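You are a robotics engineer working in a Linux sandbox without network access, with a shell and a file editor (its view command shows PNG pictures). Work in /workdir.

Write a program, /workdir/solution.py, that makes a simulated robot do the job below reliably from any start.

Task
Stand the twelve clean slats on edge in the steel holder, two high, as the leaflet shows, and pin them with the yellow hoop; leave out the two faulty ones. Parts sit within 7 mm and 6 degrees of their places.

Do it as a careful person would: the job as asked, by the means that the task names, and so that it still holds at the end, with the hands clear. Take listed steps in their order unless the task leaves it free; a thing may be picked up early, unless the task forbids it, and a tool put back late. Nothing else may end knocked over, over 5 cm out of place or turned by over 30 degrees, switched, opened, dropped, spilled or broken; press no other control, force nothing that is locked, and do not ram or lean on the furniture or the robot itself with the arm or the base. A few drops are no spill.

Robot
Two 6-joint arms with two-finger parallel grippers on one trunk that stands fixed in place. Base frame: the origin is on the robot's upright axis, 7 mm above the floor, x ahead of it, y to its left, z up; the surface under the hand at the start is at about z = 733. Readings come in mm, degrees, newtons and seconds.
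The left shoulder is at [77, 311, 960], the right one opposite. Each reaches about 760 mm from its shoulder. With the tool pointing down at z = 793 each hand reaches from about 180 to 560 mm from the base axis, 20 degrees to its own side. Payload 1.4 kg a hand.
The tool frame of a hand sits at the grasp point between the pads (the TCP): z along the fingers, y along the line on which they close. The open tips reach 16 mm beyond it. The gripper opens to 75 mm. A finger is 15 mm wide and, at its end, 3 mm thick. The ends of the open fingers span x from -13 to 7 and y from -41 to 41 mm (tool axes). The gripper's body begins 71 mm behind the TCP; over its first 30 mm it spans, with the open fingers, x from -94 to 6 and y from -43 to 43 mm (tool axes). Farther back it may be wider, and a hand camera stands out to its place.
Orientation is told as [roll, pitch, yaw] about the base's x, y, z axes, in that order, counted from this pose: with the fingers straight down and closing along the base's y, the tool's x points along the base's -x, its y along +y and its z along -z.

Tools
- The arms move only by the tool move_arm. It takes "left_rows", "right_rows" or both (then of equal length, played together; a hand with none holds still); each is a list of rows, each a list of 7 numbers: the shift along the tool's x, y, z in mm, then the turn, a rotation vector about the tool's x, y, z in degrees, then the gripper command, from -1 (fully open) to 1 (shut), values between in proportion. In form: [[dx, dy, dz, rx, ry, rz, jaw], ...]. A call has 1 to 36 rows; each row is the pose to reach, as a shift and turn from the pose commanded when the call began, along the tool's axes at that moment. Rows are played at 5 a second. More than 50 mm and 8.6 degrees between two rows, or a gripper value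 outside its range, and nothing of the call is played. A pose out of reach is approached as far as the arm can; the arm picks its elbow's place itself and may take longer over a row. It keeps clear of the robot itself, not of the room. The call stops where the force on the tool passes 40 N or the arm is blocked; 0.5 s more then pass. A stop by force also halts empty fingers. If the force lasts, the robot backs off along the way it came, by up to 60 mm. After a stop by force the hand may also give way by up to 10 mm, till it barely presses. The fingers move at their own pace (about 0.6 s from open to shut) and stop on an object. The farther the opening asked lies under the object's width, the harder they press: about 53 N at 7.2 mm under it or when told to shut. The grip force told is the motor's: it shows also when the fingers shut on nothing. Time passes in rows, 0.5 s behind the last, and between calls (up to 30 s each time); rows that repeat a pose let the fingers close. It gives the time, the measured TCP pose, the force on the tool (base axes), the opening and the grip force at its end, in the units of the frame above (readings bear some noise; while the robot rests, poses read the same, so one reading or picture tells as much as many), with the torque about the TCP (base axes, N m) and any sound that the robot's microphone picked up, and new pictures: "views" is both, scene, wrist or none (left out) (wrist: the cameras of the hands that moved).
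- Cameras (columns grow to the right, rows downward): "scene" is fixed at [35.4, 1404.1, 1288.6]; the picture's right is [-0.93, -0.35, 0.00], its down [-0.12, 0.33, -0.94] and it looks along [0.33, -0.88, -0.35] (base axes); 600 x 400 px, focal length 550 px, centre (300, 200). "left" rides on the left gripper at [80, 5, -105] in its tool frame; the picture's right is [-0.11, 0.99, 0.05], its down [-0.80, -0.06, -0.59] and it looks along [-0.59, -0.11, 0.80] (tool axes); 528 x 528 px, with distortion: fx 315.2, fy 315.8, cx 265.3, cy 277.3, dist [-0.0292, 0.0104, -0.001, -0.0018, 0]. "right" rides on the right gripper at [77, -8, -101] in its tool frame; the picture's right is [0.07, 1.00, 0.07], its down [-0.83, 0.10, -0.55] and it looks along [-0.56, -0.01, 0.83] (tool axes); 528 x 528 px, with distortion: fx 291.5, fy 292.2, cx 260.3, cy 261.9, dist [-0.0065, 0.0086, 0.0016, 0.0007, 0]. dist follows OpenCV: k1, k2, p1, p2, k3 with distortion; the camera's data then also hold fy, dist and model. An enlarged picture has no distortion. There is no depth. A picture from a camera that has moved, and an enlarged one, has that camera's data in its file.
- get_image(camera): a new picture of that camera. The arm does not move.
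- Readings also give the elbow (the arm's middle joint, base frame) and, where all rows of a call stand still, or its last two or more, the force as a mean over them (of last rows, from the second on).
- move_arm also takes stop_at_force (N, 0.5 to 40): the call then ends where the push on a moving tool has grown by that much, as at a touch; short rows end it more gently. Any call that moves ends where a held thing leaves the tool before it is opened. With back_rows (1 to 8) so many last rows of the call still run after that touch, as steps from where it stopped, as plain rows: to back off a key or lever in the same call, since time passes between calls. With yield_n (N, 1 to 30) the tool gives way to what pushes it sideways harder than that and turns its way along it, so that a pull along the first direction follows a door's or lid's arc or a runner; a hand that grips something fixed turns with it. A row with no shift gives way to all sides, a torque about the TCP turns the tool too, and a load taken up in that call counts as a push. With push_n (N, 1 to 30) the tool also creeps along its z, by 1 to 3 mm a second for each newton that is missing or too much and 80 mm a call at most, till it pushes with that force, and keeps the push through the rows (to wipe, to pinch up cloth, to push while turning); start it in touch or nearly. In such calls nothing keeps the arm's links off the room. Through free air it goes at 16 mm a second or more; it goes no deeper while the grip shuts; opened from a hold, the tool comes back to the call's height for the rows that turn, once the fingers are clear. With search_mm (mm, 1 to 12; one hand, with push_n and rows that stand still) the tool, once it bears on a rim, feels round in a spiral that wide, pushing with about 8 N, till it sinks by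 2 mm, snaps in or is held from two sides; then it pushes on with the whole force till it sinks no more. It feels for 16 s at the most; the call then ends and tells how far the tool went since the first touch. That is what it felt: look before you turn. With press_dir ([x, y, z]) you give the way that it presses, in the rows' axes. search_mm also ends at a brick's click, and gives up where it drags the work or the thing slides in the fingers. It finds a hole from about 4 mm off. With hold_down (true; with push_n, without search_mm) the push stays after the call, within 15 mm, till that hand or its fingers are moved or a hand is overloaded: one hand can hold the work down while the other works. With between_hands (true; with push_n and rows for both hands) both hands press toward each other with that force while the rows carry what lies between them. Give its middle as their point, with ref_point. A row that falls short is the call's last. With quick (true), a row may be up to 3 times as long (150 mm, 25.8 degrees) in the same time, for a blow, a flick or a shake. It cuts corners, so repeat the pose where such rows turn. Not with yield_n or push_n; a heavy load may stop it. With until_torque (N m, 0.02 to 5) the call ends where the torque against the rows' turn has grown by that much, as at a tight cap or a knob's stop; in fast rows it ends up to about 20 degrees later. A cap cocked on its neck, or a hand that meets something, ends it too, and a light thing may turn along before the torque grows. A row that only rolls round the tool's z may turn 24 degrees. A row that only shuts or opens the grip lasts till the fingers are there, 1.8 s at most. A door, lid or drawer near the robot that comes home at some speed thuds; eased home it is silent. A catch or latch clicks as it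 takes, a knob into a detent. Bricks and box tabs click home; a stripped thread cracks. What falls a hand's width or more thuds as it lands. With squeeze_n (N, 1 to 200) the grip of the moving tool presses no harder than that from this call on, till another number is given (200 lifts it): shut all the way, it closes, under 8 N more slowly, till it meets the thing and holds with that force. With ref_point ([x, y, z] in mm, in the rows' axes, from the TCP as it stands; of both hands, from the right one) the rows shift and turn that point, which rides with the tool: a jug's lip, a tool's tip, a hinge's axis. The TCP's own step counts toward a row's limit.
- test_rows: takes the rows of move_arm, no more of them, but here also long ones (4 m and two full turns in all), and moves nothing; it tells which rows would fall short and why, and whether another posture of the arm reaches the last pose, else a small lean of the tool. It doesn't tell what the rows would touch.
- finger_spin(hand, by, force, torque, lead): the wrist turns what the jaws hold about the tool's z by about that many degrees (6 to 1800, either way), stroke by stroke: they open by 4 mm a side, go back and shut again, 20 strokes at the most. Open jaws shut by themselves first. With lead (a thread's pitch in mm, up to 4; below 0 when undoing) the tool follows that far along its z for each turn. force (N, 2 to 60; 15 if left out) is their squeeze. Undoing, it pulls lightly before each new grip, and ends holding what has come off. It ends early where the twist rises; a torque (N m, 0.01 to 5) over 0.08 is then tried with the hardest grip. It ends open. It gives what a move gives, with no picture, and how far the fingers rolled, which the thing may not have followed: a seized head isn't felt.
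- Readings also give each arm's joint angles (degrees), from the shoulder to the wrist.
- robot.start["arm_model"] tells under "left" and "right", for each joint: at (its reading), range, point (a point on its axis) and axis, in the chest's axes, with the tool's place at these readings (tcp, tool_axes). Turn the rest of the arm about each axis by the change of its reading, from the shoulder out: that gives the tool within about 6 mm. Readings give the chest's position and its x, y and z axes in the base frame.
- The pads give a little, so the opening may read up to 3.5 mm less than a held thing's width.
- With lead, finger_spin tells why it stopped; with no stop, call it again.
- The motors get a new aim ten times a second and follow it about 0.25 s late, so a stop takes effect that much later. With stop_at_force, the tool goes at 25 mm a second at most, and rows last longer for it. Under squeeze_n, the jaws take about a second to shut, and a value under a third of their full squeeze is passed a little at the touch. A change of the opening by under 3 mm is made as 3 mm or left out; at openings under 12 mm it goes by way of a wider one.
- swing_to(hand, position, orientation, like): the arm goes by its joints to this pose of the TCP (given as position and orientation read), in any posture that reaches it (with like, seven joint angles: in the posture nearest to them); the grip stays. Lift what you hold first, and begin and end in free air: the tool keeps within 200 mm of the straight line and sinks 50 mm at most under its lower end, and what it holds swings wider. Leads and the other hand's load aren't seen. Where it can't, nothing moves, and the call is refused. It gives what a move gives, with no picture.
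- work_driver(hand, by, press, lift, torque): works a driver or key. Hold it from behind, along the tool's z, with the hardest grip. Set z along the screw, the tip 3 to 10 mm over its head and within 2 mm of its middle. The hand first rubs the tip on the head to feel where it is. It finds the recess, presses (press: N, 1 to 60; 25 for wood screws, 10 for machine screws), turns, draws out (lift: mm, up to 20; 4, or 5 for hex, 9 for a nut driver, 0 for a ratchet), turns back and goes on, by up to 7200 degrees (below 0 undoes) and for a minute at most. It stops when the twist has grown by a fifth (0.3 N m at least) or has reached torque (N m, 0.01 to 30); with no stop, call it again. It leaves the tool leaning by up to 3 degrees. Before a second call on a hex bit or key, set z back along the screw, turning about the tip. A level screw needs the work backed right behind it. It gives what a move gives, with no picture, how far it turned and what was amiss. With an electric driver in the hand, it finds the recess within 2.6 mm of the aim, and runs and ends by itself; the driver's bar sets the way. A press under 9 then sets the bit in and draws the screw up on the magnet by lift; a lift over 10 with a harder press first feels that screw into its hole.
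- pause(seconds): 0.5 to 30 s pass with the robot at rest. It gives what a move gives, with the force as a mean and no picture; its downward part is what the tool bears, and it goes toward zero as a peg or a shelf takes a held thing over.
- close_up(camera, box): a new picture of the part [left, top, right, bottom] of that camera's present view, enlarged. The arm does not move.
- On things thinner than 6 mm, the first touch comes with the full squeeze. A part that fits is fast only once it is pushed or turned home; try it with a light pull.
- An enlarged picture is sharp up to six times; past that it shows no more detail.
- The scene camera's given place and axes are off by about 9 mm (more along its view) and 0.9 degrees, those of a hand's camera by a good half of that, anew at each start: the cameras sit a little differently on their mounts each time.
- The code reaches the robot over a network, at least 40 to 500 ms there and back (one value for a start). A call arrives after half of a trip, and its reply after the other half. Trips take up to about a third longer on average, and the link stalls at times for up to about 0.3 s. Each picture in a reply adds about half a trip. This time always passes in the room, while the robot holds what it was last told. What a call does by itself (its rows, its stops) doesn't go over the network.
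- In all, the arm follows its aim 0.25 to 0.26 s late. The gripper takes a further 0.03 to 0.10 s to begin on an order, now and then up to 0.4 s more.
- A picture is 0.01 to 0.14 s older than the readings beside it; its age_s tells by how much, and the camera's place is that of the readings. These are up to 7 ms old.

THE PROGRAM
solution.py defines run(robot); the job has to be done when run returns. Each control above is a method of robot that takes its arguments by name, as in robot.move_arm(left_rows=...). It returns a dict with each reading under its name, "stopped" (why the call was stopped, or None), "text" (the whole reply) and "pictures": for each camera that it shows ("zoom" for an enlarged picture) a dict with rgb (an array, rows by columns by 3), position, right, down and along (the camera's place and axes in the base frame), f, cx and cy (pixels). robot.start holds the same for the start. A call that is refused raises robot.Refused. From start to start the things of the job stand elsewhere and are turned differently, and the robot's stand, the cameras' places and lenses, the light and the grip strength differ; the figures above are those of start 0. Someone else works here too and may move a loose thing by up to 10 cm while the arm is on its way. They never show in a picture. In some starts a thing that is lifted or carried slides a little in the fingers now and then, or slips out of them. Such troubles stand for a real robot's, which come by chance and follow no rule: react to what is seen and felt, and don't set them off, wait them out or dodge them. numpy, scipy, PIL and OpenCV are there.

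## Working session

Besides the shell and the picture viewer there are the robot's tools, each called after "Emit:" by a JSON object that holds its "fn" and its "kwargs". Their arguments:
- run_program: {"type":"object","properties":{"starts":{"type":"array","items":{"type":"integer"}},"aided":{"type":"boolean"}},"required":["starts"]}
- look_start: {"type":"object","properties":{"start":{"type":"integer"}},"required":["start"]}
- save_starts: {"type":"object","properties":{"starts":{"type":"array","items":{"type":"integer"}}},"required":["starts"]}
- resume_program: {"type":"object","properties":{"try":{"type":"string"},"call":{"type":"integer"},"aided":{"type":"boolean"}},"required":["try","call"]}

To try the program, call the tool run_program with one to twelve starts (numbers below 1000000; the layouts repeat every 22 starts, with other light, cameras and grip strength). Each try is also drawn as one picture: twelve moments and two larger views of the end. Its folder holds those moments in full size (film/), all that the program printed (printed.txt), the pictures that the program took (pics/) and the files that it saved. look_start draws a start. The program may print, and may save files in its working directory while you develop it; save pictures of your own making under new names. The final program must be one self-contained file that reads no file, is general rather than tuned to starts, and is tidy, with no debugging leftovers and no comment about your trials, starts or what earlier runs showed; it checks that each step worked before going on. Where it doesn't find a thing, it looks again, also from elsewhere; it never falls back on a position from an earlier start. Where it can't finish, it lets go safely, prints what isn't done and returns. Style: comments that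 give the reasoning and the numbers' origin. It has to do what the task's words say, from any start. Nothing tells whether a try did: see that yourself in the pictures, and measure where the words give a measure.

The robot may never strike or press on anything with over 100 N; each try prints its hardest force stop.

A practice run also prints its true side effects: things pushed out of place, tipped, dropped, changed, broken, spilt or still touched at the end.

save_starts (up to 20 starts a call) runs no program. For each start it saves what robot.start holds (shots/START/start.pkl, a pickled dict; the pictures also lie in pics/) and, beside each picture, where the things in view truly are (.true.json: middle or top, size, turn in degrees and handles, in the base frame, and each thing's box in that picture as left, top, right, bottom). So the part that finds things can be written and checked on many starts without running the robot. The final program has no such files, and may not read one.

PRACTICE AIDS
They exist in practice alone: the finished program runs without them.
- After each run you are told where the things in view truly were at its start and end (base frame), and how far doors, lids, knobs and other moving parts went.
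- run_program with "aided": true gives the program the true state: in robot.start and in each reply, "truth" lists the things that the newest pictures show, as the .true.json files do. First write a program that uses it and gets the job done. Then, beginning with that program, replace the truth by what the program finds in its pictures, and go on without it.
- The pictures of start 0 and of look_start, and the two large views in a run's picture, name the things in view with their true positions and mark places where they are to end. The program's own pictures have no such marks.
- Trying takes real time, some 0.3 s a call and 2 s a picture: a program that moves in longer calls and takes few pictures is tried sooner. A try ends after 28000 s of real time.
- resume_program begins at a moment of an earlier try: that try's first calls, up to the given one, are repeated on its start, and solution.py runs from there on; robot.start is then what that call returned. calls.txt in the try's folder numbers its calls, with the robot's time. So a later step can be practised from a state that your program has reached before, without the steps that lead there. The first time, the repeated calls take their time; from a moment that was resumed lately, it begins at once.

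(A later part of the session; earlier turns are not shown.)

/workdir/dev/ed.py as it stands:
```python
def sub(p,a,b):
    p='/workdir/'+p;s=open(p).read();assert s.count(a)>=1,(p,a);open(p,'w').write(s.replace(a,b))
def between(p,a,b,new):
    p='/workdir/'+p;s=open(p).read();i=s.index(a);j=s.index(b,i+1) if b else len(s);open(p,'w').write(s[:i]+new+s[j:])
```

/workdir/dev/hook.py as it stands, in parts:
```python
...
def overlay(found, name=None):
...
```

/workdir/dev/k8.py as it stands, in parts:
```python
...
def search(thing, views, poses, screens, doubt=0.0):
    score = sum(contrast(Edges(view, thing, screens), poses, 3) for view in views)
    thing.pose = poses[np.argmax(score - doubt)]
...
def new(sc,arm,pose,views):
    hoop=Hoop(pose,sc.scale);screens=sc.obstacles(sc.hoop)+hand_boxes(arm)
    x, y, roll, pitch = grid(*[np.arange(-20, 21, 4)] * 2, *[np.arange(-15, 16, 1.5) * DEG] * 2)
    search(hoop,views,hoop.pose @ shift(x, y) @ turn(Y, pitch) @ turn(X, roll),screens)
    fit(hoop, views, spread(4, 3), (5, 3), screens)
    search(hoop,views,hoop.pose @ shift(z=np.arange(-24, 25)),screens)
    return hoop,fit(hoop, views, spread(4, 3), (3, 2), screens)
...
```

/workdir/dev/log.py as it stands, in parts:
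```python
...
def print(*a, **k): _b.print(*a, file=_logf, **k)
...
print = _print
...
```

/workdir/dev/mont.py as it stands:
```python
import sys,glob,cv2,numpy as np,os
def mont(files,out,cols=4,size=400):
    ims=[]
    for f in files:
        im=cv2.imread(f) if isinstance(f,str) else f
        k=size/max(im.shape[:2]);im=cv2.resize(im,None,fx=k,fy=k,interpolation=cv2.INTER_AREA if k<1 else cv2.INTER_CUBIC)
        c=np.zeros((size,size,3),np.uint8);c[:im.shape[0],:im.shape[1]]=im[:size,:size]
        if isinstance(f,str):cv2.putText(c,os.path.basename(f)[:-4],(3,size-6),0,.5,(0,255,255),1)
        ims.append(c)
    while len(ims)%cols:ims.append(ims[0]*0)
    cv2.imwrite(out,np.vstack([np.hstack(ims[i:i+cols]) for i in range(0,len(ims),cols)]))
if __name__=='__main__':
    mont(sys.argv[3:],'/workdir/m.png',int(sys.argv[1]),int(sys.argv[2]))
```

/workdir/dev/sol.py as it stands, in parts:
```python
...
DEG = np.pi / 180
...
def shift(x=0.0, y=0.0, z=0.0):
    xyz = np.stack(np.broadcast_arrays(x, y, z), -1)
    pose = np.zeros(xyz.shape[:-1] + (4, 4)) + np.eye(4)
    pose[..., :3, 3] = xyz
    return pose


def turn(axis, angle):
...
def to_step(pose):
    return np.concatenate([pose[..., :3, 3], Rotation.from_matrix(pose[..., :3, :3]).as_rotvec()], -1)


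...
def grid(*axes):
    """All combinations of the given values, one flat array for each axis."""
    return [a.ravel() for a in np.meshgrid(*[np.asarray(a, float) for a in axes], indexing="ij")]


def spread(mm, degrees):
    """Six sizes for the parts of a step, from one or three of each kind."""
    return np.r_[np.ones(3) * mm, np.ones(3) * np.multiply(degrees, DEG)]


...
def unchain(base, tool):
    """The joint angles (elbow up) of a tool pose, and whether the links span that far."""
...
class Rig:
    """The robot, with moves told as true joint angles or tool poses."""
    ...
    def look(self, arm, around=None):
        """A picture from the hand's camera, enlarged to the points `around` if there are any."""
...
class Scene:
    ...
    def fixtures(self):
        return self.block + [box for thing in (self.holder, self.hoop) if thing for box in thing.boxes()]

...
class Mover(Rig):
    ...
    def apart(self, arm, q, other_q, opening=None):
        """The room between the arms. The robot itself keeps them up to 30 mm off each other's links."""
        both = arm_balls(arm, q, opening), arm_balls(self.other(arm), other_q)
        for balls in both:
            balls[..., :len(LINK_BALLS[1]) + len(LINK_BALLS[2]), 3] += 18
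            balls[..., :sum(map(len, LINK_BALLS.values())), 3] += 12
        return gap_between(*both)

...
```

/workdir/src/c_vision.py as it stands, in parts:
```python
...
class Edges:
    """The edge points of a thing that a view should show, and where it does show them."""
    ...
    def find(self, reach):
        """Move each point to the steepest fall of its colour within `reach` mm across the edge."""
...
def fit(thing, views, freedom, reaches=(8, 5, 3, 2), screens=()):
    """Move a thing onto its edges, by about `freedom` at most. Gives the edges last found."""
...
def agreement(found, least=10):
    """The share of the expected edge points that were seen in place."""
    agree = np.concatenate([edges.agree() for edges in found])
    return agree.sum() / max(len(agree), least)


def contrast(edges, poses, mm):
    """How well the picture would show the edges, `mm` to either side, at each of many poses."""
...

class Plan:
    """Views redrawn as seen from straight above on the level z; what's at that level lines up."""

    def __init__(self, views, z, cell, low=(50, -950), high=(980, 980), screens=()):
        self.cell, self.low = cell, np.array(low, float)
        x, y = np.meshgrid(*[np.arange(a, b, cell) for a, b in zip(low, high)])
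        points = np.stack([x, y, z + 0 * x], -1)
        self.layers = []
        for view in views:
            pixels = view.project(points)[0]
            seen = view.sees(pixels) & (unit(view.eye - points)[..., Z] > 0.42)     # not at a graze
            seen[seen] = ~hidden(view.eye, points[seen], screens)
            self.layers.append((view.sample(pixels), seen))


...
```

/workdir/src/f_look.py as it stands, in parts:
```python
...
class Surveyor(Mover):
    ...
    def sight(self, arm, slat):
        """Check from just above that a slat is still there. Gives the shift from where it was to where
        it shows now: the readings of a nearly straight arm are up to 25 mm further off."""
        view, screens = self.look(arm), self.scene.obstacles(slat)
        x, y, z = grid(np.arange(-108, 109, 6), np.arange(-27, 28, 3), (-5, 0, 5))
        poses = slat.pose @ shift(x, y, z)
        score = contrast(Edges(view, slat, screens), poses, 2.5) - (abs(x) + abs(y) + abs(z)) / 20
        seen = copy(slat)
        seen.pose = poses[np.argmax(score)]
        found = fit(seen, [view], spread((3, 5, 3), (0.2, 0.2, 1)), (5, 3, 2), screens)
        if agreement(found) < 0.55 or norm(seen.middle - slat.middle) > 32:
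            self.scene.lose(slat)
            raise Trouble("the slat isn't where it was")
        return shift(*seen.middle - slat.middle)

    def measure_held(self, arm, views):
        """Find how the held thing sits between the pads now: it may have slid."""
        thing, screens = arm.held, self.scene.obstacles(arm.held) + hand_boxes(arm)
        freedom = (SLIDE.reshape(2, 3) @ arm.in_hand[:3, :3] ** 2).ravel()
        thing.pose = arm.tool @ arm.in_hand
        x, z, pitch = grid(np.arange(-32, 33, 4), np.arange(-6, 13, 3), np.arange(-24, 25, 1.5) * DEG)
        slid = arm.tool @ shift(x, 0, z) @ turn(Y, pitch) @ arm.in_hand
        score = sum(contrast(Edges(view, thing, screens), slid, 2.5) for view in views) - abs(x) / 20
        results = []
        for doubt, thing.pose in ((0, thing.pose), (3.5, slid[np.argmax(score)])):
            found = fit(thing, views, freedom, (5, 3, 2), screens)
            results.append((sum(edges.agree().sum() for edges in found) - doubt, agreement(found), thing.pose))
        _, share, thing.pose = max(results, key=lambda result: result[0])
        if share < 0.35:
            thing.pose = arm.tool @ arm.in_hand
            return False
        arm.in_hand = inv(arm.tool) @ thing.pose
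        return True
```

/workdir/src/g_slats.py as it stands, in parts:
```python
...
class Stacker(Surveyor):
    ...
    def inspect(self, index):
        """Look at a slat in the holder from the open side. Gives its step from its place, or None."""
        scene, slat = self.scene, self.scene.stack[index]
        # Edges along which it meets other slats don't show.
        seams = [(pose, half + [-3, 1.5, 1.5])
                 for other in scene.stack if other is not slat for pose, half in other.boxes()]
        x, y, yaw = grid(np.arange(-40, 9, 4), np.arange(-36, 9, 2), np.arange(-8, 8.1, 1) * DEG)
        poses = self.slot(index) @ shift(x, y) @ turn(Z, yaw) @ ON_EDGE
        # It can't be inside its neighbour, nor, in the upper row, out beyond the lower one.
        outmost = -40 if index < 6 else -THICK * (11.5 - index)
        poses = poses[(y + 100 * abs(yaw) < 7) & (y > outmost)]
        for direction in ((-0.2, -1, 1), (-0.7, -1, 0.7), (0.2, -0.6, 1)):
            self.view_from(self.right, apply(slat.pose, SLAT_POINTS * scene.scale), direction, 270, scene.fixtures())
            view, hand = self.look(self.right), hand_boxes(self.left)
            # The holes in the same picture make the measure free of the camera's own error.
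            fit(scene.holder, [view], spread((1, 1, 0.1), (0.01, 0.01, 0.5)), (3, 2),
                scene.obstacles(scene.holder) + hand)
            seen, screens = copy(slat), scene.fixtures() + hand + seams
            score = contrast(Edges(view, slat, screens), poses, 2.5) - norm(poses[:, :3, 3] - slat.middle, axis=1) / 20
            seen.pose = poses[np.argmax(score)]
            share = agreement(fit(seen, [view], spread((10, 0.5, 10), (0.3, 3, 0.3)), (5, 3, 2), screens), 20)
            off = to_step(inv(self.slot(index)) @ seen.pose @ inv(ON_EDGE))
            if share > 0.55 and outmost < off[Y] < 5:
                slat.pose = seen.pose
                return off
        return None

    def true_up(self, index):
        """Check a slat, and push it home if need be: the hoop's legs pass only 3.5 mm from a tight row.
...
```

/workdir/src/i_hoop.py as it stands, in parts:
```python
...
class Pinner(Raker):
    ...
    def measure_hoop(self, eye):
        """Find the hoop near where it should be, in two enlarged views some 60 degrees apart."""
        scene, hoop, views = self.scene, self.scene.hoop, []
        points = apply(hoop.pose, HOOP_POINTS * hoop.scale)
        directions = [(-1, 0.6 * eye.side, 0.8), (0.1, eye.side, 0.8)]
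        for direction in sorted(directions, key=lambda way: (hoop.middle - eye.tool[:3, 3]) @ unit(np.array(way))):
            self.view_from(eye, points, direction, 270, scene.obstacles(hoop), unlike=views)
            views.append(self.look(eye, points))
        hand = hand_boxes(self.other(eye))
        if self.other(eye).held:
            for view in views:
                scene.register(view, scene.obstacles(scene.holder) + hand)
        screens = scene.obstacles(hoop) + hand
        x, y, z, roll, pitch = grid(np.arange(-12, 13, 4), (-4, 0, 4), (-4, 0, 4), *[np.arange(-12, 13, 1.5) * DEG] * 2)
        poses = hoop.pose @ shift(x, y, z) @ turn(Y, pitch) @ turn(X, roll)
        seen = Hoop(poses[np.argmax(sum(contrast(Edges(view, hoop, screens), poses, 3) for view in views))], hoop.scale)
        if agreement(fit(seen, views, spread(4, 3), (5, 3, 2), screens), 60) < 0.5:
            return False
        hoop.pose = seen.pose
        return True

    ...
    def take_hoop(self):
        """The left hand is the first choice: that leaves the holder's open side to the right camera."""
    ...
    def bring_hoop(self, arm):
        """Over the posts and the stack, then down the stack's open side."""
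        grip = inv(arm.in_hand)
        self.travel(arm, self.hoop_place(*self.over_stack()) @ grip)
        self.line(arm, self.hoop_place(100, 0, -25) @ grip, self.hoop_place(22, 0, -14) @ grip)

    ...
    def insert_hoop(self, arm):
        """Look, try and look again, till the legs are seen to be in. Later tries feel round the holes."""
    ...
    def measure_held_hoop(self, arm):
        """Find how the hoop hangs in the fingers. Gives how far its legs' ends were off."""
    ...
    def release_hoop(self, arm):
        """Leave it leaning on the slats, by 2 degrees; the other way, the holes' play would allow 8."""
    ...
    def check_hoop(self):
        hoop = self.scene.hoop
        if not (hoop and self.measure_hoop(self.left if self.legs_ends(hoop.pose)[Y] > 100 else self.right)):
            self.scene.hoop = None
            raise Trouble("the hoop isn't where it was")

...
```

```bash
cd /workdir/dev; export OMP_NUM_THREADS=1 OPENBLAS_NUM_THREADS=1; sed -i 's/np.arange(-20, 21, 4)/np.arange(-16, 17, 4)/; s/np.arange(-15, 16, 1.5)/np.arange(-13.5, 14, 1.5)/' k8.py; (python3 k8.py 0 > /tmp/a0 & python3 k8.py 1 > /tmp/a1; wait); cat /tmp/a0 /tmp/a1 | sort | sed 's/_start/_/;s/hoop_//;s/.pkl//' | tr -s ' '
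```

```text
027_100/428 0.94 0.94 41/46 41/46 in [-1.1 1.4 -6.2] dir [ 0.4 -0.5 -0.7] 17.2
027_101/451 0.92 0.91 32/38 33/39 in [ 1. 1.5 -6.4] dir [ 0.6 -0.6 -0.6] 17.6
027_102/419 DIFF [-0.1 -0.1 -4.7 0.1 -0.1 -0. ] 0.85 0.95 16/38 36/37 in [ 4.7 0.7 -7.1] dir [ 0.5 -0.5 -0.7] 16.8
027_103/465 0.95 0.95 46/51 46/51 in [-0.5 0.9 -6.3] dir [ 0.5 -0.6 -0.6] 18.7
027_104/431 0.99 0.99 53/55 53/55 in [ 5.1 0.6 -4.3] dir [ 0.4 -0.6 -0.7] 17.3
027_105/412 0.91 0.9 43/50 43/50 in [ 2.8 -0. -6. ] dir [ 0.5 -0.5 -0.7] 17.2
027_107/442 0.85 0.85 31/42 33/42 in [ 1.9 0.2 -5.8] dir [ 0.4 -0.5 -0.8] 16.6
027_108/440 0.97 0.97 54/58 54/58 in [ 0.5 0.1 -6.4] dir [ 0.2 -0.3 -0.9] 15.9
027_96/438 0.92 0.92 29/30 29/30 in [ 0.5 0.1 -3.7] dir [ 0.5 -0.5 -0.7] 17.9
027_97/444 0.91 0.92 41/47 41/47 in [ 0.6 2. -8.3] dir [ 0.4 -0.5 -0.8] 15.9
027_98/424 0.89 0.89 40/44 40/44 in [ 2.7 0.6 -4.4] dir [ 0.4 -0.5 -0.8] 17.0
027_99/468 0.95 0.95 40/44 40/44 in [ 0.2 0.1 -4.5] dir [ 0.4 -0.5 -0.7] 18.2
028_109/587 0.97 0.97 51/54 51/54 in [-1.7 1.1 -6.6] dir [ 0.5 -0.6 -0.7] 17.4
028_110/551 0.99 0.99 44/47 44/47 in [ 2.4 1.1 -4.3] dir [ 0.5 -0.4 -0.8] 16.8
028_111/601 0.85 0.85 41/52 41/52 in [ 1.9 0.4 -4.1] dir [ 0.4 -0.5 -0.8] 17.2
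028_112/554 0.94 0.94 38/41 38/41 in [ 0.1 -0.3 -5.6] dir [ 0.3 -0.6 -0.8] 17.6
028_114/585 0.95 0.94 41/48 41/48 in [ 0.8 1. -3.9] dir [ 0.6 -0.5 -0.6] 18.0
028_115/594 0.98 0.98 37/38 37/38 in [ 2.6 1.5 -5.1] dir [ 0.5 -0.4 -0.8] 18.4
028_117/554 1.0 1.0 45/45 45/45 in [ 0.9 2.1 -5.2] dir [ 0.6 -0.6 -0.6] 16.0
028_118/557 0.89 0.89 31/37 31/37 in [-0.2 0.4 -5.8] dir [ 0.5 -0.5 -0.7] 17.7
031_1122/467 DIFF [ -0.5 -0.7 -16.2 0.5 -0.3 -0. ] 0.77 0.97 6/46 41/48 in [10. -0.8 9.7] dir [ 0.5 -0.4 -0.8] 16.2
031_1122/476 DIFF [ -0.1 -0.3 -11.7 0.2 -0.1 -0. ] 0.71 0.93 3/56 53/60 in [ 9.9 -0.5 9.4] dir [ 0.5 -0.4 -0.8] 16.2
031_1122/501 DIFF [ -0.4 -0.5 -23.8 0.3 -0.3 0. ] 0.67 0.89 8/53 47/55 in [10.1 -1. 12. ] dir [ 0.4 -0.4 -0.8] 16.5
031_1122/508 DIFF [ -0.1 -0.4 -16.7 0.2 -0.1 0.1] 0.69 0.94 3/60 50/56 in [ 9.3 1.1 12.2] dir [ 0.3 -0.4 -0.9] 16.2
031_1122/514 DIFF [ -0.1 0. -12.5 0. -0.1 0. ] 0.73 0.88 5/54 38/53 in [ 9.4 -1. 14. ] dir [ 0.2 -0.4 -0.9] 16.2
031_1122/538 DIFF [ 0.1 -0.1 -16. 0.1 0. -0.1] 0.68 0.89 3/54 43/53 in [10.3 -1.4 15.8] dir [ 0. -0.4 -0.9] 16.2
031_1122/548 DIFF [ 0.1 0.1 -17.6 -0.1 0.1 0. ] 0.65 0.84 1/53 32/51 in [ 5.9 -0.8 14.7] dir [-0.1 -0.4 -0.9] 16.2
031_1123/481 0.84 0.84 46/50 46/50 in [ 1.7 1. -4.5] dir [ 0.4 -0.5 -0.8] 17.3
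031_1124/428 0.91 0.91 27/30 27/30 in [ 2. 0.7 -8.1] dir [ 0.3 -0.5 -0.8] 17.4
031_1125/503 0.97 0.97 51/54 51/54 in [-0.3 2.4 -5.5] dir [ 0.6 -0.6 -0.6] 17.5
031_1126/567 0.97 0.97 36/38 36/38 in [-0.1 0.2 -5.6] dir [ 0.6 -0.5 -0.6] 17.8
031_1127/466 DIFF [ -0.2 -0.3 -12.8 0.1 -0.1 -0. ] 0.72 0.85 5/58 36/56 in [12. 1.5 8.4] dir [ 0.5 -0.4 -0.7] 18.2
031_1127/472 DIFF [ -0.4 -0.3 -16. 0.2 -0.2 0. ] 0.57 0.77 6/50 48/54 in [12.2 2.9 7. ] dir [ 0.5 -0.4 -0.7] 18.2
031_1127/494 DIFF [ -0.3 -0.3 -15.5 0.2 -0.2 0. ] 0.73 0.9 2/54 39/48 in [12.7 1.6 9. ] dir [ 0.5 -0.4 -0.8] 18.2
031_1127/499 DIFF [ -0.1 -0.3 -13.6 0.2 -0.1 -0. ] 0.71 0.89 5/56 38/47 in [12.7 1.4 9.8] dir [ 0.5 -0.4 -0.8] 18.2
031_1127/521 DIFF [ 0.1 0.2 -6.6 -0.1 0. 0. ] 0.76 0.88 15/59 45/59 in [12.3 1. 9.9] dir [ 0.5 -0.4 -0.8] 18.2
031_1128/482 0.94 0.94 42/46 42/46 in [-1.7 1.7 -5.7] dir [ 0.4 -0.3 -0.9] 17.3
031_1129/444 0.99 0.99 54/56 54/56 in [ 0. 0.7 -5.3] dir [ 0.6 -0.6 -0.6] 15.9
031_1136/452 0.89 0.89 51/54 51/54 in [ 1.6 1.7 -5.6] dir [ 0.6 -0.5 -0.7] 16.9
031_1140/521 0.92 0.92 27/31 27/31 in [ 1.2 0.1 -4.1] dir [ 0.5 -0.6 -0.6] 17.2
031_1142/441 0.87 0.87 44/58 44/58 in [ 1.6 0.3 -3. ] dir [ 0.3 -0.2 -0.9] 16.2
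031_1143/483 0.98 0.98 52/54 53/54 in [ 1.1 0.2 -6. ] dir [ 0.5 -0.6 -0.7] 17.4
```

```bash
cd /workdir/dev; python3 - <<'E'
from ed import *
sub('src/c_vision.py','''class Plan:''','''def search(thing, views, poses, screens, mm=2.5, doubt=0.0):
    """A copy of a thing at the one of many poses that shows best, less its `doubt` in edge points."""
    score = sum(contrast(Edges(view, thing, screens), poses, mm) for view in views)
    seen = copy(thing)
    seen.pose = poses[np.argmax(score - doubt)]
    return seen


class Plan:''')
sub('src/f_look.py','''        poses = slat.pose @ shift(x, y, z)
        score = contrast(Edges(view, slat, screens), poses, 2.5) - (abs(x) + abs(y) + abs(z)) / 20
        seen = copy(slat)
        seen.pose = poses[np.argmax(score)]
''','''        seen = search(slat, [view], slat.pose @ shift(x, y, z), screens, doubt=(abs(x) + abs(y) + abs(z)) / 20)
''')
sub('src/g_slats.py','''            seen, screens = copy(slat), scene.fixtures() + hand + seams
            score = contrast(Edges(view, slat, screens), poses, 2.5) - norm(poses[:, :3, 3] - slat.middle, axis=1) / 20
            seen.pose = poses[np.argmax(score)]
''','''            screens = scene.fixtures() + hand + seams
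            seen = search(slat, [view], poses, screens, doubt=norm(poses[:, :3, 3] - slat.middle, axis=1) / 20)
''')
between('src/i_hoop.py','''        x, y, z, roll, pitch = grid(np.arange(-12, 13, 4)''','''            return False
        hoop.pose = seen.pose''','''        x, y, roll, pitch = grid(*[np.arange(-16, 17, 4)] * 2, *[np.arange(-13.5, 14, 1.5) * DEG] * 2)
        seen = search(hoop, views, hoop.pose @ shift(x, y) @ turn(Y, pitch) @ turn(X, roll), screens, 3)
        fit(seen, views, spread(4, 3), (5, 3), screens)
        # The long legs outweigh the bar and their own ends, which alone tell the height: seek that apart.
        seen = search(seen, views, seen.pose @ shift(z=np.arange(-28, 29)), screens, 3)
        if agreement(fit(seen, views, spread(4, 3), (3, 2), screens), 60) < 0.5:
''')
E
cd ..; printf '/workdir/runs/031_start1122/state_444.pkl\n/workdir/runs/031_start1127/state_443.pkl\n' > dev/resume.txt; cat > dev/resume_do.py <<'E'
import types
job.true_up(5); job.check_hoop()
def call(self, tool, **k):
    r = Rig.call(self, tool, **k)
    H = self.scene.holder.pose; a = self.left
    if 'left_rows' in k: print(self.robot.n, len(k['left_rows']), 'F', H[:3,:3].T @ r['left_wrist_force'], 'T', H[:3,:3].T @ r['left_wrist_torque'], 'open', a.opening, r['left_finger_force'], 'hoop', a.held and to_step(inv(a.held.pose) @ a.tool @ a.in_hand) / spread(1, 1), 'lag', (unchain(a.told_base, a.command)[0] - a.motors) / DEG, 'q', a.motors / DEG)
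    return r
job.call = types.MethodType(call, job)
arm = job.take_hoop()
v = job.look(arm); arm.held.pose = arm.tool @ arm.in_hand; overlay([Edges(v, arm.held).find(2)], 'lift')
job.bring_hoop(arm)
v = job.look(arm); arm.held.pose = arm.tool @ arm.in_hand; overlay([Edges(v, arm.held).find(2)], 'bring')
job.measure_held_hoop(arm); print('in hand', arm.in_hand[:3, 3])
del job.call
job.insert_hoop(arm); job.release_hoop(arm)
E
./build.sh dev/hook.py dev/t_resume.py dev/log.py
```

```text
(no output)
```

Emit:
{"fn": "resume_program", "kwargs": {"try": "031_start1122", "call": 444}}

```text
start 1122: the program ran to its end; ended at 902 s after 50 calls; force stops 0; side effects: row stained was pushed out of place; picture: runs/032_start1122/film.png
truly, at the start (base frame, mm): clean slat middle [461.0, 176.0, 742.0], turned -7.0 degrees; clean slat middle [492.0, 266.0, 742.0], turned 3.0 degrees; clean slat middle [518.0, 409.0, 742.0], turned -7.0 degrees; clean slat middle [572.0, 521.0, 742.0], turned 2.0 degrees; clean slat middle [533.0, 618.0, 742.0], turned 1.0 degrees; clean slat middle [414.0, -125.0, 742.0], turned -5.0 degrees; clean slat middle [357.0, -212.0, 742.0], turned 7.0 degrees; clean slat middle [356.0, -304.0, 742.0], turned -3.0 degrees; clean slat middle [390.0, -490.0, 742.0], turned -24.0 degrees; clean slat middle [319.0, -574.0, 742.0], turned -15.0 degrees; clean slat middle [697.0, 283.0, 742.0], turned -93.0 degrees; clean slat middle [631.0, -150.0, 742.0], turned 79.0 degrees; yellow keeper hoop middle [444.0, 128.0, 816.0], turned -99.0 degrees; knot-ridden slat middle [382.0, -380.0, 742.0], turned -9.0 degrees; blue-grey slat middle [474.0, 351.0, 742.0], turned -8.0 degrees
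truly, at the end (base frame, mm): clean slat middle [420.0, -43.0, 784.0], turned -9.0 degrees; clean slat middle [426.0, -7.0, 827.0], turned -9.0 degrees; clean slat middle [423.0, -25.0, 827.0], turned -9.0 degrees; clean slat middle [433.0, 47.0, 784.0], turned -9.0 degrees; clean slat middle [431.0, 29.0, 827.0], turned -9.0 degrees; clean slat middle [428.0, 11.0, 827.0], turned -9.0 degrees; clean slat middle [420.0, -43.0, 827.0], turned 171.0 degrees; clean slat middle [434.0, 47.0, 827.0], turned 171.0 degrees; yellow keeper hoop middle [418.0, -58.0, 817.0], turned -99.0 degrees; knot-ridden slat middle [382.0, -380.0, 742.0], turned -9.0 degrees; blue-grey slat middle [389.0, 231.0, 742.0], turned -8.0 degrees
Not done: a faulty slat isn't back in its place 
real 51 cpu 5
```

```bash
cd /workdir; d=$(ls -d runs/032_*); head -24 $d/log.txt | tr -s ' ' | cut -c1-220; python3 dev/mont.py 2 450 $d/lift_0.jpg $d/bring_0.jpg
```

```text
resumed /workdir/runs/031_start1122/state_444.pkl
 446 825 seen 5 [-2.8 0.3 -0.2 -0. 0. 0.8] 0.96 27
 450 830 hoop left True [ 0.6 -0.3 0.7 -0. -0. -0.1] [(84, 88), (88, 88)] ends [ -3.3 190.1 -23.5] tilt [-0. -0. 0.7]
451 26 F [ 0.9 -0.7 1.7] T [0.1 0.1 0. ] open 39.6 0.1 hoop None lag [ 0.2 0.6 0.7 -0.7 -0.3 -0.6] q [-11.6 10.9 23.1 23.9 -22. -14.7]
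452 4 F [-6.9 0.7 0.4] T [-0. 0. -0.1] open 39.6 0.1 hoop None lag [-0.3 0.8 -0.9 -0.4 0.6 -0.3] q [-14.5 19.5 22.3 15.4 -20.7 -17.4]
453 3 F [-3.6 0.3 -0.4] T [-0. 0. -0.] open 16.5 53.3 hoop None lag [-0.2 0.5 -0.6 -0.3 0.6 -0.3] q [-14.5 19.8 22. 15.4 -20.6 -17.4]
454 10 F [-1.5 0.7 -4.1] T [ 0. -0.1 0. ] open 16.5 52.5 hoop [ 1.2 1.3 67.6 0.9 0.2 0.4] lag [-0.1 -1.5 -1.3 -0.8 -0.9 -0.3] q [-14.7 14.9 11.7 30.9 -19.5 -17.3]
456 11 F [ 7.7 -4.7 1.4] T [ 0.1 0.1 -0. ] open 16.5 52.7 hoop [ -40.5 -215.6 87.4 -0.1 0.7 -1.4] lag [-0.1 -2.2 -0. -2.5 0.2 -0.8] q [-45.5 25.4 -21.4 50.4 -2.4 -41.9]
457 8 F [ 0.8 -0.5 -0.7] T [0.1 0.1 0.1] open 16.5 53.2 hoop [ -0.1 -205.7 -12.1 -1. -1.1 -0.8] lag [ 0.3 0. -0. -2.3 -1. -0.1] q [-41.1 30.3 -5. 27.2 -4.5 -38.7]
 463 859 hoop right True [ -2.2 -9.8 -19.3 1.7 -0.6 -0.1] [(103, 104), (111, 114)] ends [ 3.6 -19.7 9.6] tilt [ 1.6 -1.5 0.2]
in hand [11.7 -0.6 10.9]
 469 865 hoop right True [ 0.7 1. -0.4 0.3 0.1 -0.6] [(98, 102), (70, 114)] ends [-2. 0.1 10.8] tilt [ 0.3 0.6 -0.6]
 481 879 lower 0 0 True [ -0.6 -2.6 -23.7]
 485 885 hoop right True [-0.4 -0.5 0.7 0.9 -0.2 1.1] [(84, 95), (75, 92)] ends [ -0.6 -0.8 -23. ] tilt [0.5 0. 0.6]
Not done: a faulty slat isn't back in its place
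 @ 
real 51 cpu 5
```

View /workdir/m.png

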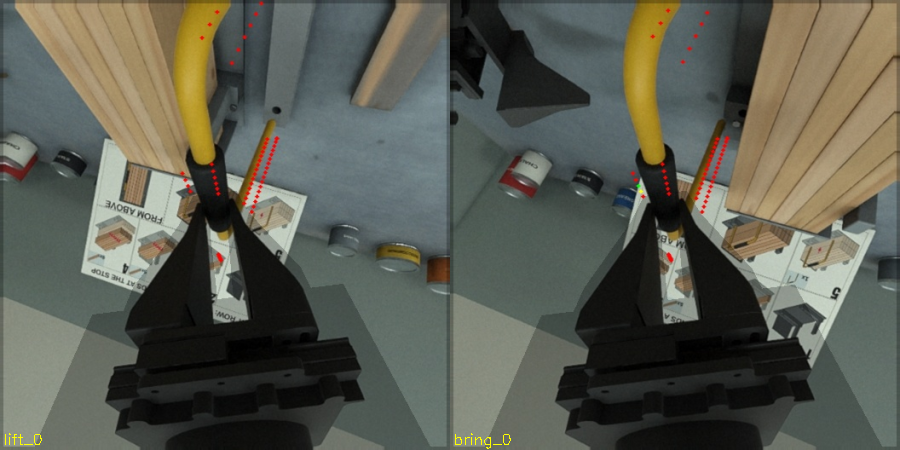

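```bash
cd /workdir && ls src dev && wc -l src/*.py && cat build.sh && cat dev/resume.txt && cat dev/resume_do.py
```

```text
dev:
a1.py
a2.py
a3.py
a4.py
a5.py
a6.py
a7.py
a8.py
a9.py
b1.py
b2.py
c1.py
c2.py
c3.py
c4.py
c5.py
c6.py
cal0.py
design.py
e1.py
e2.py
e3.py
e4.py
e5.py
ed.py
f1.py
fake.py
faults.txt
fh.py
fk.sh
g1.py
g2.py
g3.py
g4.py
good_025_dev.py
hook.py
k1.py
k2.py
k3.py
k4.py
k5.py
k6.py
k7.py
k8.py
kin.py
lay.py
log.py
mont.py
mounts.pkl
off.py
r1.py
r2.py
r3.py
r4.py
resume.txt
resume_do.py
sol.py
src_025
src_027
stats.py
t_fault.py
t_fric.py
t_hoop.py
t_resume.py
unused.py
vis0.py

src:
a_base.py
b_arm.py
c_vision.py
d_survey.py
e_paths.py
f_look.py
g_slats.py
h_rake.py
i_hoop.py
j_job.py
   102 src/a_base.py
   281 src/b_arm.py
   396 src/c_vision.py
   256 src/d_survey.py
   188 src/e_paths.py
   131 src/f_look.py
   273 src/g_slats.py
   156 src/h_rake.py
   161 src/i_hoop.py
   178 src/j_job.py
  2122 total
#!/bin/bash
# usage: build.sh [extra dev files]
cd /workdir; cat src/[a-y]_*.py "$@" > solution.py; cat src/[a-y]_*.py > dev/sol.py; python3 -m py_compile solution.py
/workdir/runs/031_start1122/state_444.pkl
/workdir/runs/031_start1127/state_443.pkl
import types
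job.true_up(5); job.check_hoop()
def call(self, tool, **k):
    r = Rig.call(self, tool, **k)
    H = self.scene.holder.pose; a = self.left
    if 'left_rows' in k: print(self.robot.n, len(k['left_rows']), 'F', H[:3,:3].T @ r['left_wrist_force'], 'T', H[:3,:3].T @ r['left_wrist_torque'], 'open', a.opening, r['left_finger_force'], 'hoop', a.held and to_step(inv(a.held.pose) @ a.tool @ a.in_hand) / spread(1, 1), 'lag', (unchain(a.told_base, a.command)[0] - a.motors) / DEG, 'q', a.motors / DEG)
    return r
job.call = types.MethodType(call, job)
arm = job.take_hoop()
v = job.look(arm); arm.held.pose = arm.tool @ arm.in_hand; overlay([Edges(v, arm.held).find(2)], 'lift')
job.bring_hoop(arm)
v = job.look(arm); arm.held.pose = arm.tool @ arm.in_hand; overlay([Edges(v, arm.held).find(2)], 'bring')
job.measure_held_hoop(arm); print('in hand', arm.in_hand[:3, 3])
del job.call
job.insert_hoop(arm); job.release_hoop(arm)
```

```bash
cd /workdir && grep -n "hoop" src/*.py | head -120
```

```text
src/a_base.py:1:"""Stand twelve slats on edge in the steel holder, two high, and pin them with the hoop.
src/a_base.py:4:stop; then the hoop into the holes beside the row.
src/c_vision.py:15:# The hoop's frame: in the middle of its black sleeve, x along the bar, z up.
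src/c_vision.py:18:BLOCK_BOX = ((-114, -15, -160), (114, 15, -116))        # what the hoop is parked in
src/c_vision.py:28:YELLOW = np.array([-0.7, 1.7, -1.0])        # the hoop against wood or anything grey
src/d_survey.py:21:        self.holder = self.hoop = None
src/d_survey.py:26:        return self.block + [box for thing in (self.holder, self.hoop) if thing for box in thing.boxes()]
src/d_survey.py:30:        things = (self.holder, self.hoop, *self.loose, *self.stack)
src/d_survey.py:42:        the holder, or, till the survey is done, the whole middle up to the hoop's height."""
src/d_survey.py:71:        if thing is self.hoop:
src/d_survey.py:72:            self.hoop = None
src/d_survey.py:130:        # Parts up to 17 cells apart are one lump: the black sleeve cuts the hoop in two.
src/d_survey.py:135:    def find_fallen_hoop(self, views):
src/d_survey.py:136:        """A yellow lump gives the hoop's middle and its plane; the turn in that is tried out against its edges."""
src/d_survey.py:144:                hoop, poses = Hoop(pose, self.scale), shift(*grid(*[np.arange(-16, 17, 4)] * 3)) @ pose
src/d_survey.py:145:                score = sum(contrast(Edges(view, hoop, screens), poses, 3) for view in near) + np.zeros(len(poses))
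src/d_survey.py:146:                hoop.pose, trials[hoop] = poses[np.argmax(score)], score.max()
src/d_survey.py:147:            shares = {hoop: agreement(fit(hoop, near or views, spread(10, 8), (12, 8, 5, 3, 2), screens), 100)
src/d_survey.py:148:                      for hoop in sorted(trials, key=trials.get)[-4:]}
src/d_survey.py:218:    def find_hoop(self, views):
src/d_survey.py:219:        """Try the upright hoop everywhere in the middle of the bench against the yellow in the views."""
src/d_survey.py:228:        hoop = Hoop(poses[np.argmax(score)], self.scale)
src/d_survey.py:229:        if agreement(fit(hoop, views, ON_BENCH, screens=placed(hoop.pose, [BLOCK_BOX], self.scale)), 40) > 0.35:
src/d_survey.py:230:            self.hoop, self.block = hoop, placed(hoop.pose, [BLOCK_BOX], self.scale)
src/d_survey.py:233:        """Look on the bearers' level for two dark spots in grey, as far apart as the hoop's legs."""
src/f_look.py:51:        """Calibrate both arms and find the slats, the holder and the hoop."""
src/f_look.py:72:        scene.find_hoop(views)
src/f_look.py:76:        if not (scene.holder and scene.hoop and len(scene.loose) >= 12):
src/f_look.py:78:                          f"and {'the' if scene.hoop else 'no'} hoop")
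src/f_look.py:94:            if scene.hoop and not scene.missing():
src/f_look.py:96:        scene.hoop = scene.hoop or scene.find_fallen_hoop(views)
src/g_slats.py:30:        """Grips across a slat that lies flat. Beside the hoop or the stack the hand leans away from them."""
src/g_slats.py:258:        """Check a slat, and push it home if need be: the hoop's legs pass only 3.5 mm from a tight row.
src/i_hoop.py:2:# The hoop: its legs have 1.5 mm of play in the holes, and their round ends find in from about 3 mm
src/i_hoop.py:11:    def hoop_place(self, lift, x=0.0, y=0.0):
src/i_hoop.py:12:        """The upright hoop with its legs' ends `lift` mm over the holes."""
src/i_hoop.py:20:        """Where the legs of a hoop at `pose` end, counted from the holes' mouths."""
src/i_hoop.py:24:    def measure_hoop(self, eye):
src/i_hoop.py:25:        """Find the hoop near where it should be, in two enlarged views some 60 degrees apart."""
src/i_hoop.py:26:        scene, hoop, views = self.scene, self.scene.hoop, []
src/i_hoop.py:27:        points = apply(hoop.pose, HOOP_POINTS * hoop.scale)
src/i_hoop.py:29:        for direction in sorted(directions, key=lambda way: (hoop.middle - eye.tool[:3, 3]) @ unit(np.array(way))):
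src/i_hoop.py:30:            self.view_from(eye, points, direction, 270, scene.obstacles(hoop), unlike=views)
src/i_hoop.py:36:        screens = scene.obstacles(hoop) + hand
src/i_hoop.py:38:        seen = search(hoop, views, hoop.pose @ shift(x, y) @ turn(Y, pitch) @ turn(X, roll), screens, 3)
src/i_hoop.py:44:        hoop.pose = seen.pose
src/i_hoop.py:47:    def hoop_grips(self, arm):
src/i_hoop.py:51:        pose = scene.hoop.pose @ turn(Z, flip)
src/i_hoop.py:58:        stations = (pose, shift(z=120) @ pose, self.hoop_place(*self.over_stack()), self.hoop_place(-25, 0, -25))
src/i_hoop.py:61:        return options[(gap(balls, scene.obstacles(scene.hoop) + TRUNK) > 5) & (gap(balls, scene.bench()) > 0)
src/i_hoop.py:62:                       & (gap(balls[:, CAMERA], scene.hoop.boxes() + scene.bench()) > 8)].best()
src/i_hoop.py:64:    def take_hoop(self):
src/i_hoop.py:66:        hoop = self.scene.hoop
src/i_hoop.py:67:        ways = {arm: self.hoop_grips(arm) for arm in self.arms}
src/i_hoop.py:70:            raise Trouble("no hand gets at the hoop")
src/i_hoop.py:76:        arm.held, arm.in_hand = hoop, inv(arm.tool) @ way.pose
src/i_hoop.py:81:    def bring_hoop(self, arm):
src/i_hoop.py:84:        self.travel(arm, self.hoop_place(*self.over_stack()) @ grip)
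src/i_hoop.py:85:        self.line(arm, self.hoop_place(100, 0, -25) @ grip, self.hoop_place(22, 0, -14) @ grip)
src/i_hoop.py:87:    def lower_hoop(self, arm, x, y):
src/i_hoop.py:88:        """Try the legs at one spot with about 3 N; pressed harder on the rim, the hoop would fold over."""
src/i_hoop.py:91:            self.line(arm, self.hoop_place(lift, x, y) @ grip)
src/i_hoop.py:92:        self.settle(arm, self.hoop_place(2.5, x, y) @ grip, (1.2, 1.2, 3), self.scene.holder.pose, 4, ends)
src/i_hoop.py:94:            ring = [self.hoop_place(lift, x + stir * np.cos(a), y + stir * np.sin(a)) for a in np.arange(0, 6.3, 0.9)]
src/i_hoop.py:95:            self.line(arm, *np.array(ring + [self.hoop_place(lift, x, y)]) @ grip, mm=3, touching=True)
src/i_hoop.py:97:                self.line(arm, self.hoop_place(-HOLE_DEPTH - 6) @ grip, mm=4, touching=True)
src/i_hoop.py:101:    def insert_hoop(self, arm):
src/i_hoop.py:103:        hoop = arm.held
src/i_hoop.py:106:                self.settle(arm, self.hoop_place(14, 0, -3) @ inv(arm.in_hand), 3)
src/i_hoop.py:107:                if self.measure_held_hoop(arm) < 6:
src/i_hoop.py:109:            if self.lower_hoop(arm, x, y):
src/i_hoop.py:110:                self.measure_held_hoop(arm)
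src/i_hoop.py:111:                *aside, lift = self.legs_ends(hoop.pose)
src/i_hoop.py:115:        raise Trouble("the hoop's legs don't go into the holes")
src/i_hoop.py:117:    def measure_held_hoop(self, arm):
src/i_hoop.py:118:        """Find how the hoop hangs in the fingers. Gives how far its legs' ends were off."""
src/i_hoop.py:119:        hoop = arm.held
src/i_hoop.py:120:        hoop.pose = expected = arm.tool @ arm.in_hand
src/i_hoop.py:121:        if not self.measure_hoop(self.other(arm)):
src/i_hoop.py:122:            raise Trouble("the hoop in the hand can't be made out")
src/i_hoop.py:123:        arm.in_hand = inv(arm.tool) @ hoop.pose
src/i_hoop.py:124:        return norm(self.legs_ends(hoop.pose) - self.legs_ends(expected))
src/i_hoop.py:126:    def release_hoop(self, arm):
src/i_hoop.py:129:        self.line(arm, self.hoop_place(depth, 0, 5) @ turn(X, -2 * DEG) @ inv(arm.in_hand), mm=3,
src/i_hoop.py:131:        arm.held.pose = self.hoop_place(-HOLE_DEPTH * self.scene.scale, 0, 4) @ turn(X, -1.5 * DEG)
src/i_hoop.py:138:        hoop = self.scene.hoop
src/i_hoop.py:139:        if not hoop or any(arm.held is hoop for arm in self.arms):
src/i_hoop.py:141:        *aside, lift = self.legs_ends(hoop.pose)
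src/i_hoop.py:142:        return norm(aside) < 12 and lift < 5 - HOLE_DEPTH * hoop.scale and hoop.pose[Z, Z] > np.cos(4 * DEG)
src/i_hoop.py:144:    def check_hoop(self):
src/i_hoop.py:145:        hoop = self.scene.hoop
src/i_hoop.py:146:        if not (hoop and self.measure_hoop(self.left if self.legs_ends(hoop.pose)[Y] > 100 else self.right)):
src/i_hoop.py:147:            self.scene.hoop = None
src/i_hoop.py:148:            raise Trouble("the hoop isn't where it was")
src/i_hoop.py:151:        self.check_hoop()
src/i_hoop.py:153:            arm = self.take_hoop()
src/i_hoop.py:154:            self.bring_hoop(arm)
src/i_hoop.py:155:            self.insert_hoop(arm)
src/i_hoop.py:156:            self.release_hoop(arm)
src/i_hoop.py:157:            self.check_hoop()
src/i_hoop.py:159:            raise Trouble("the hoop doesn't stand upright in its holes")
src/j_job.py:69:        sides = np.array([90, 270] if thing is scene.hoop else [0, 90, 180, 270]) * DEG
src/j_job.py:132:        if not scene.hoop or any(not slat.lying for slat in scene.astray):
src/j_job.py:165:                  (not self.pinned(), "the hoop doesn't pin them"),
```

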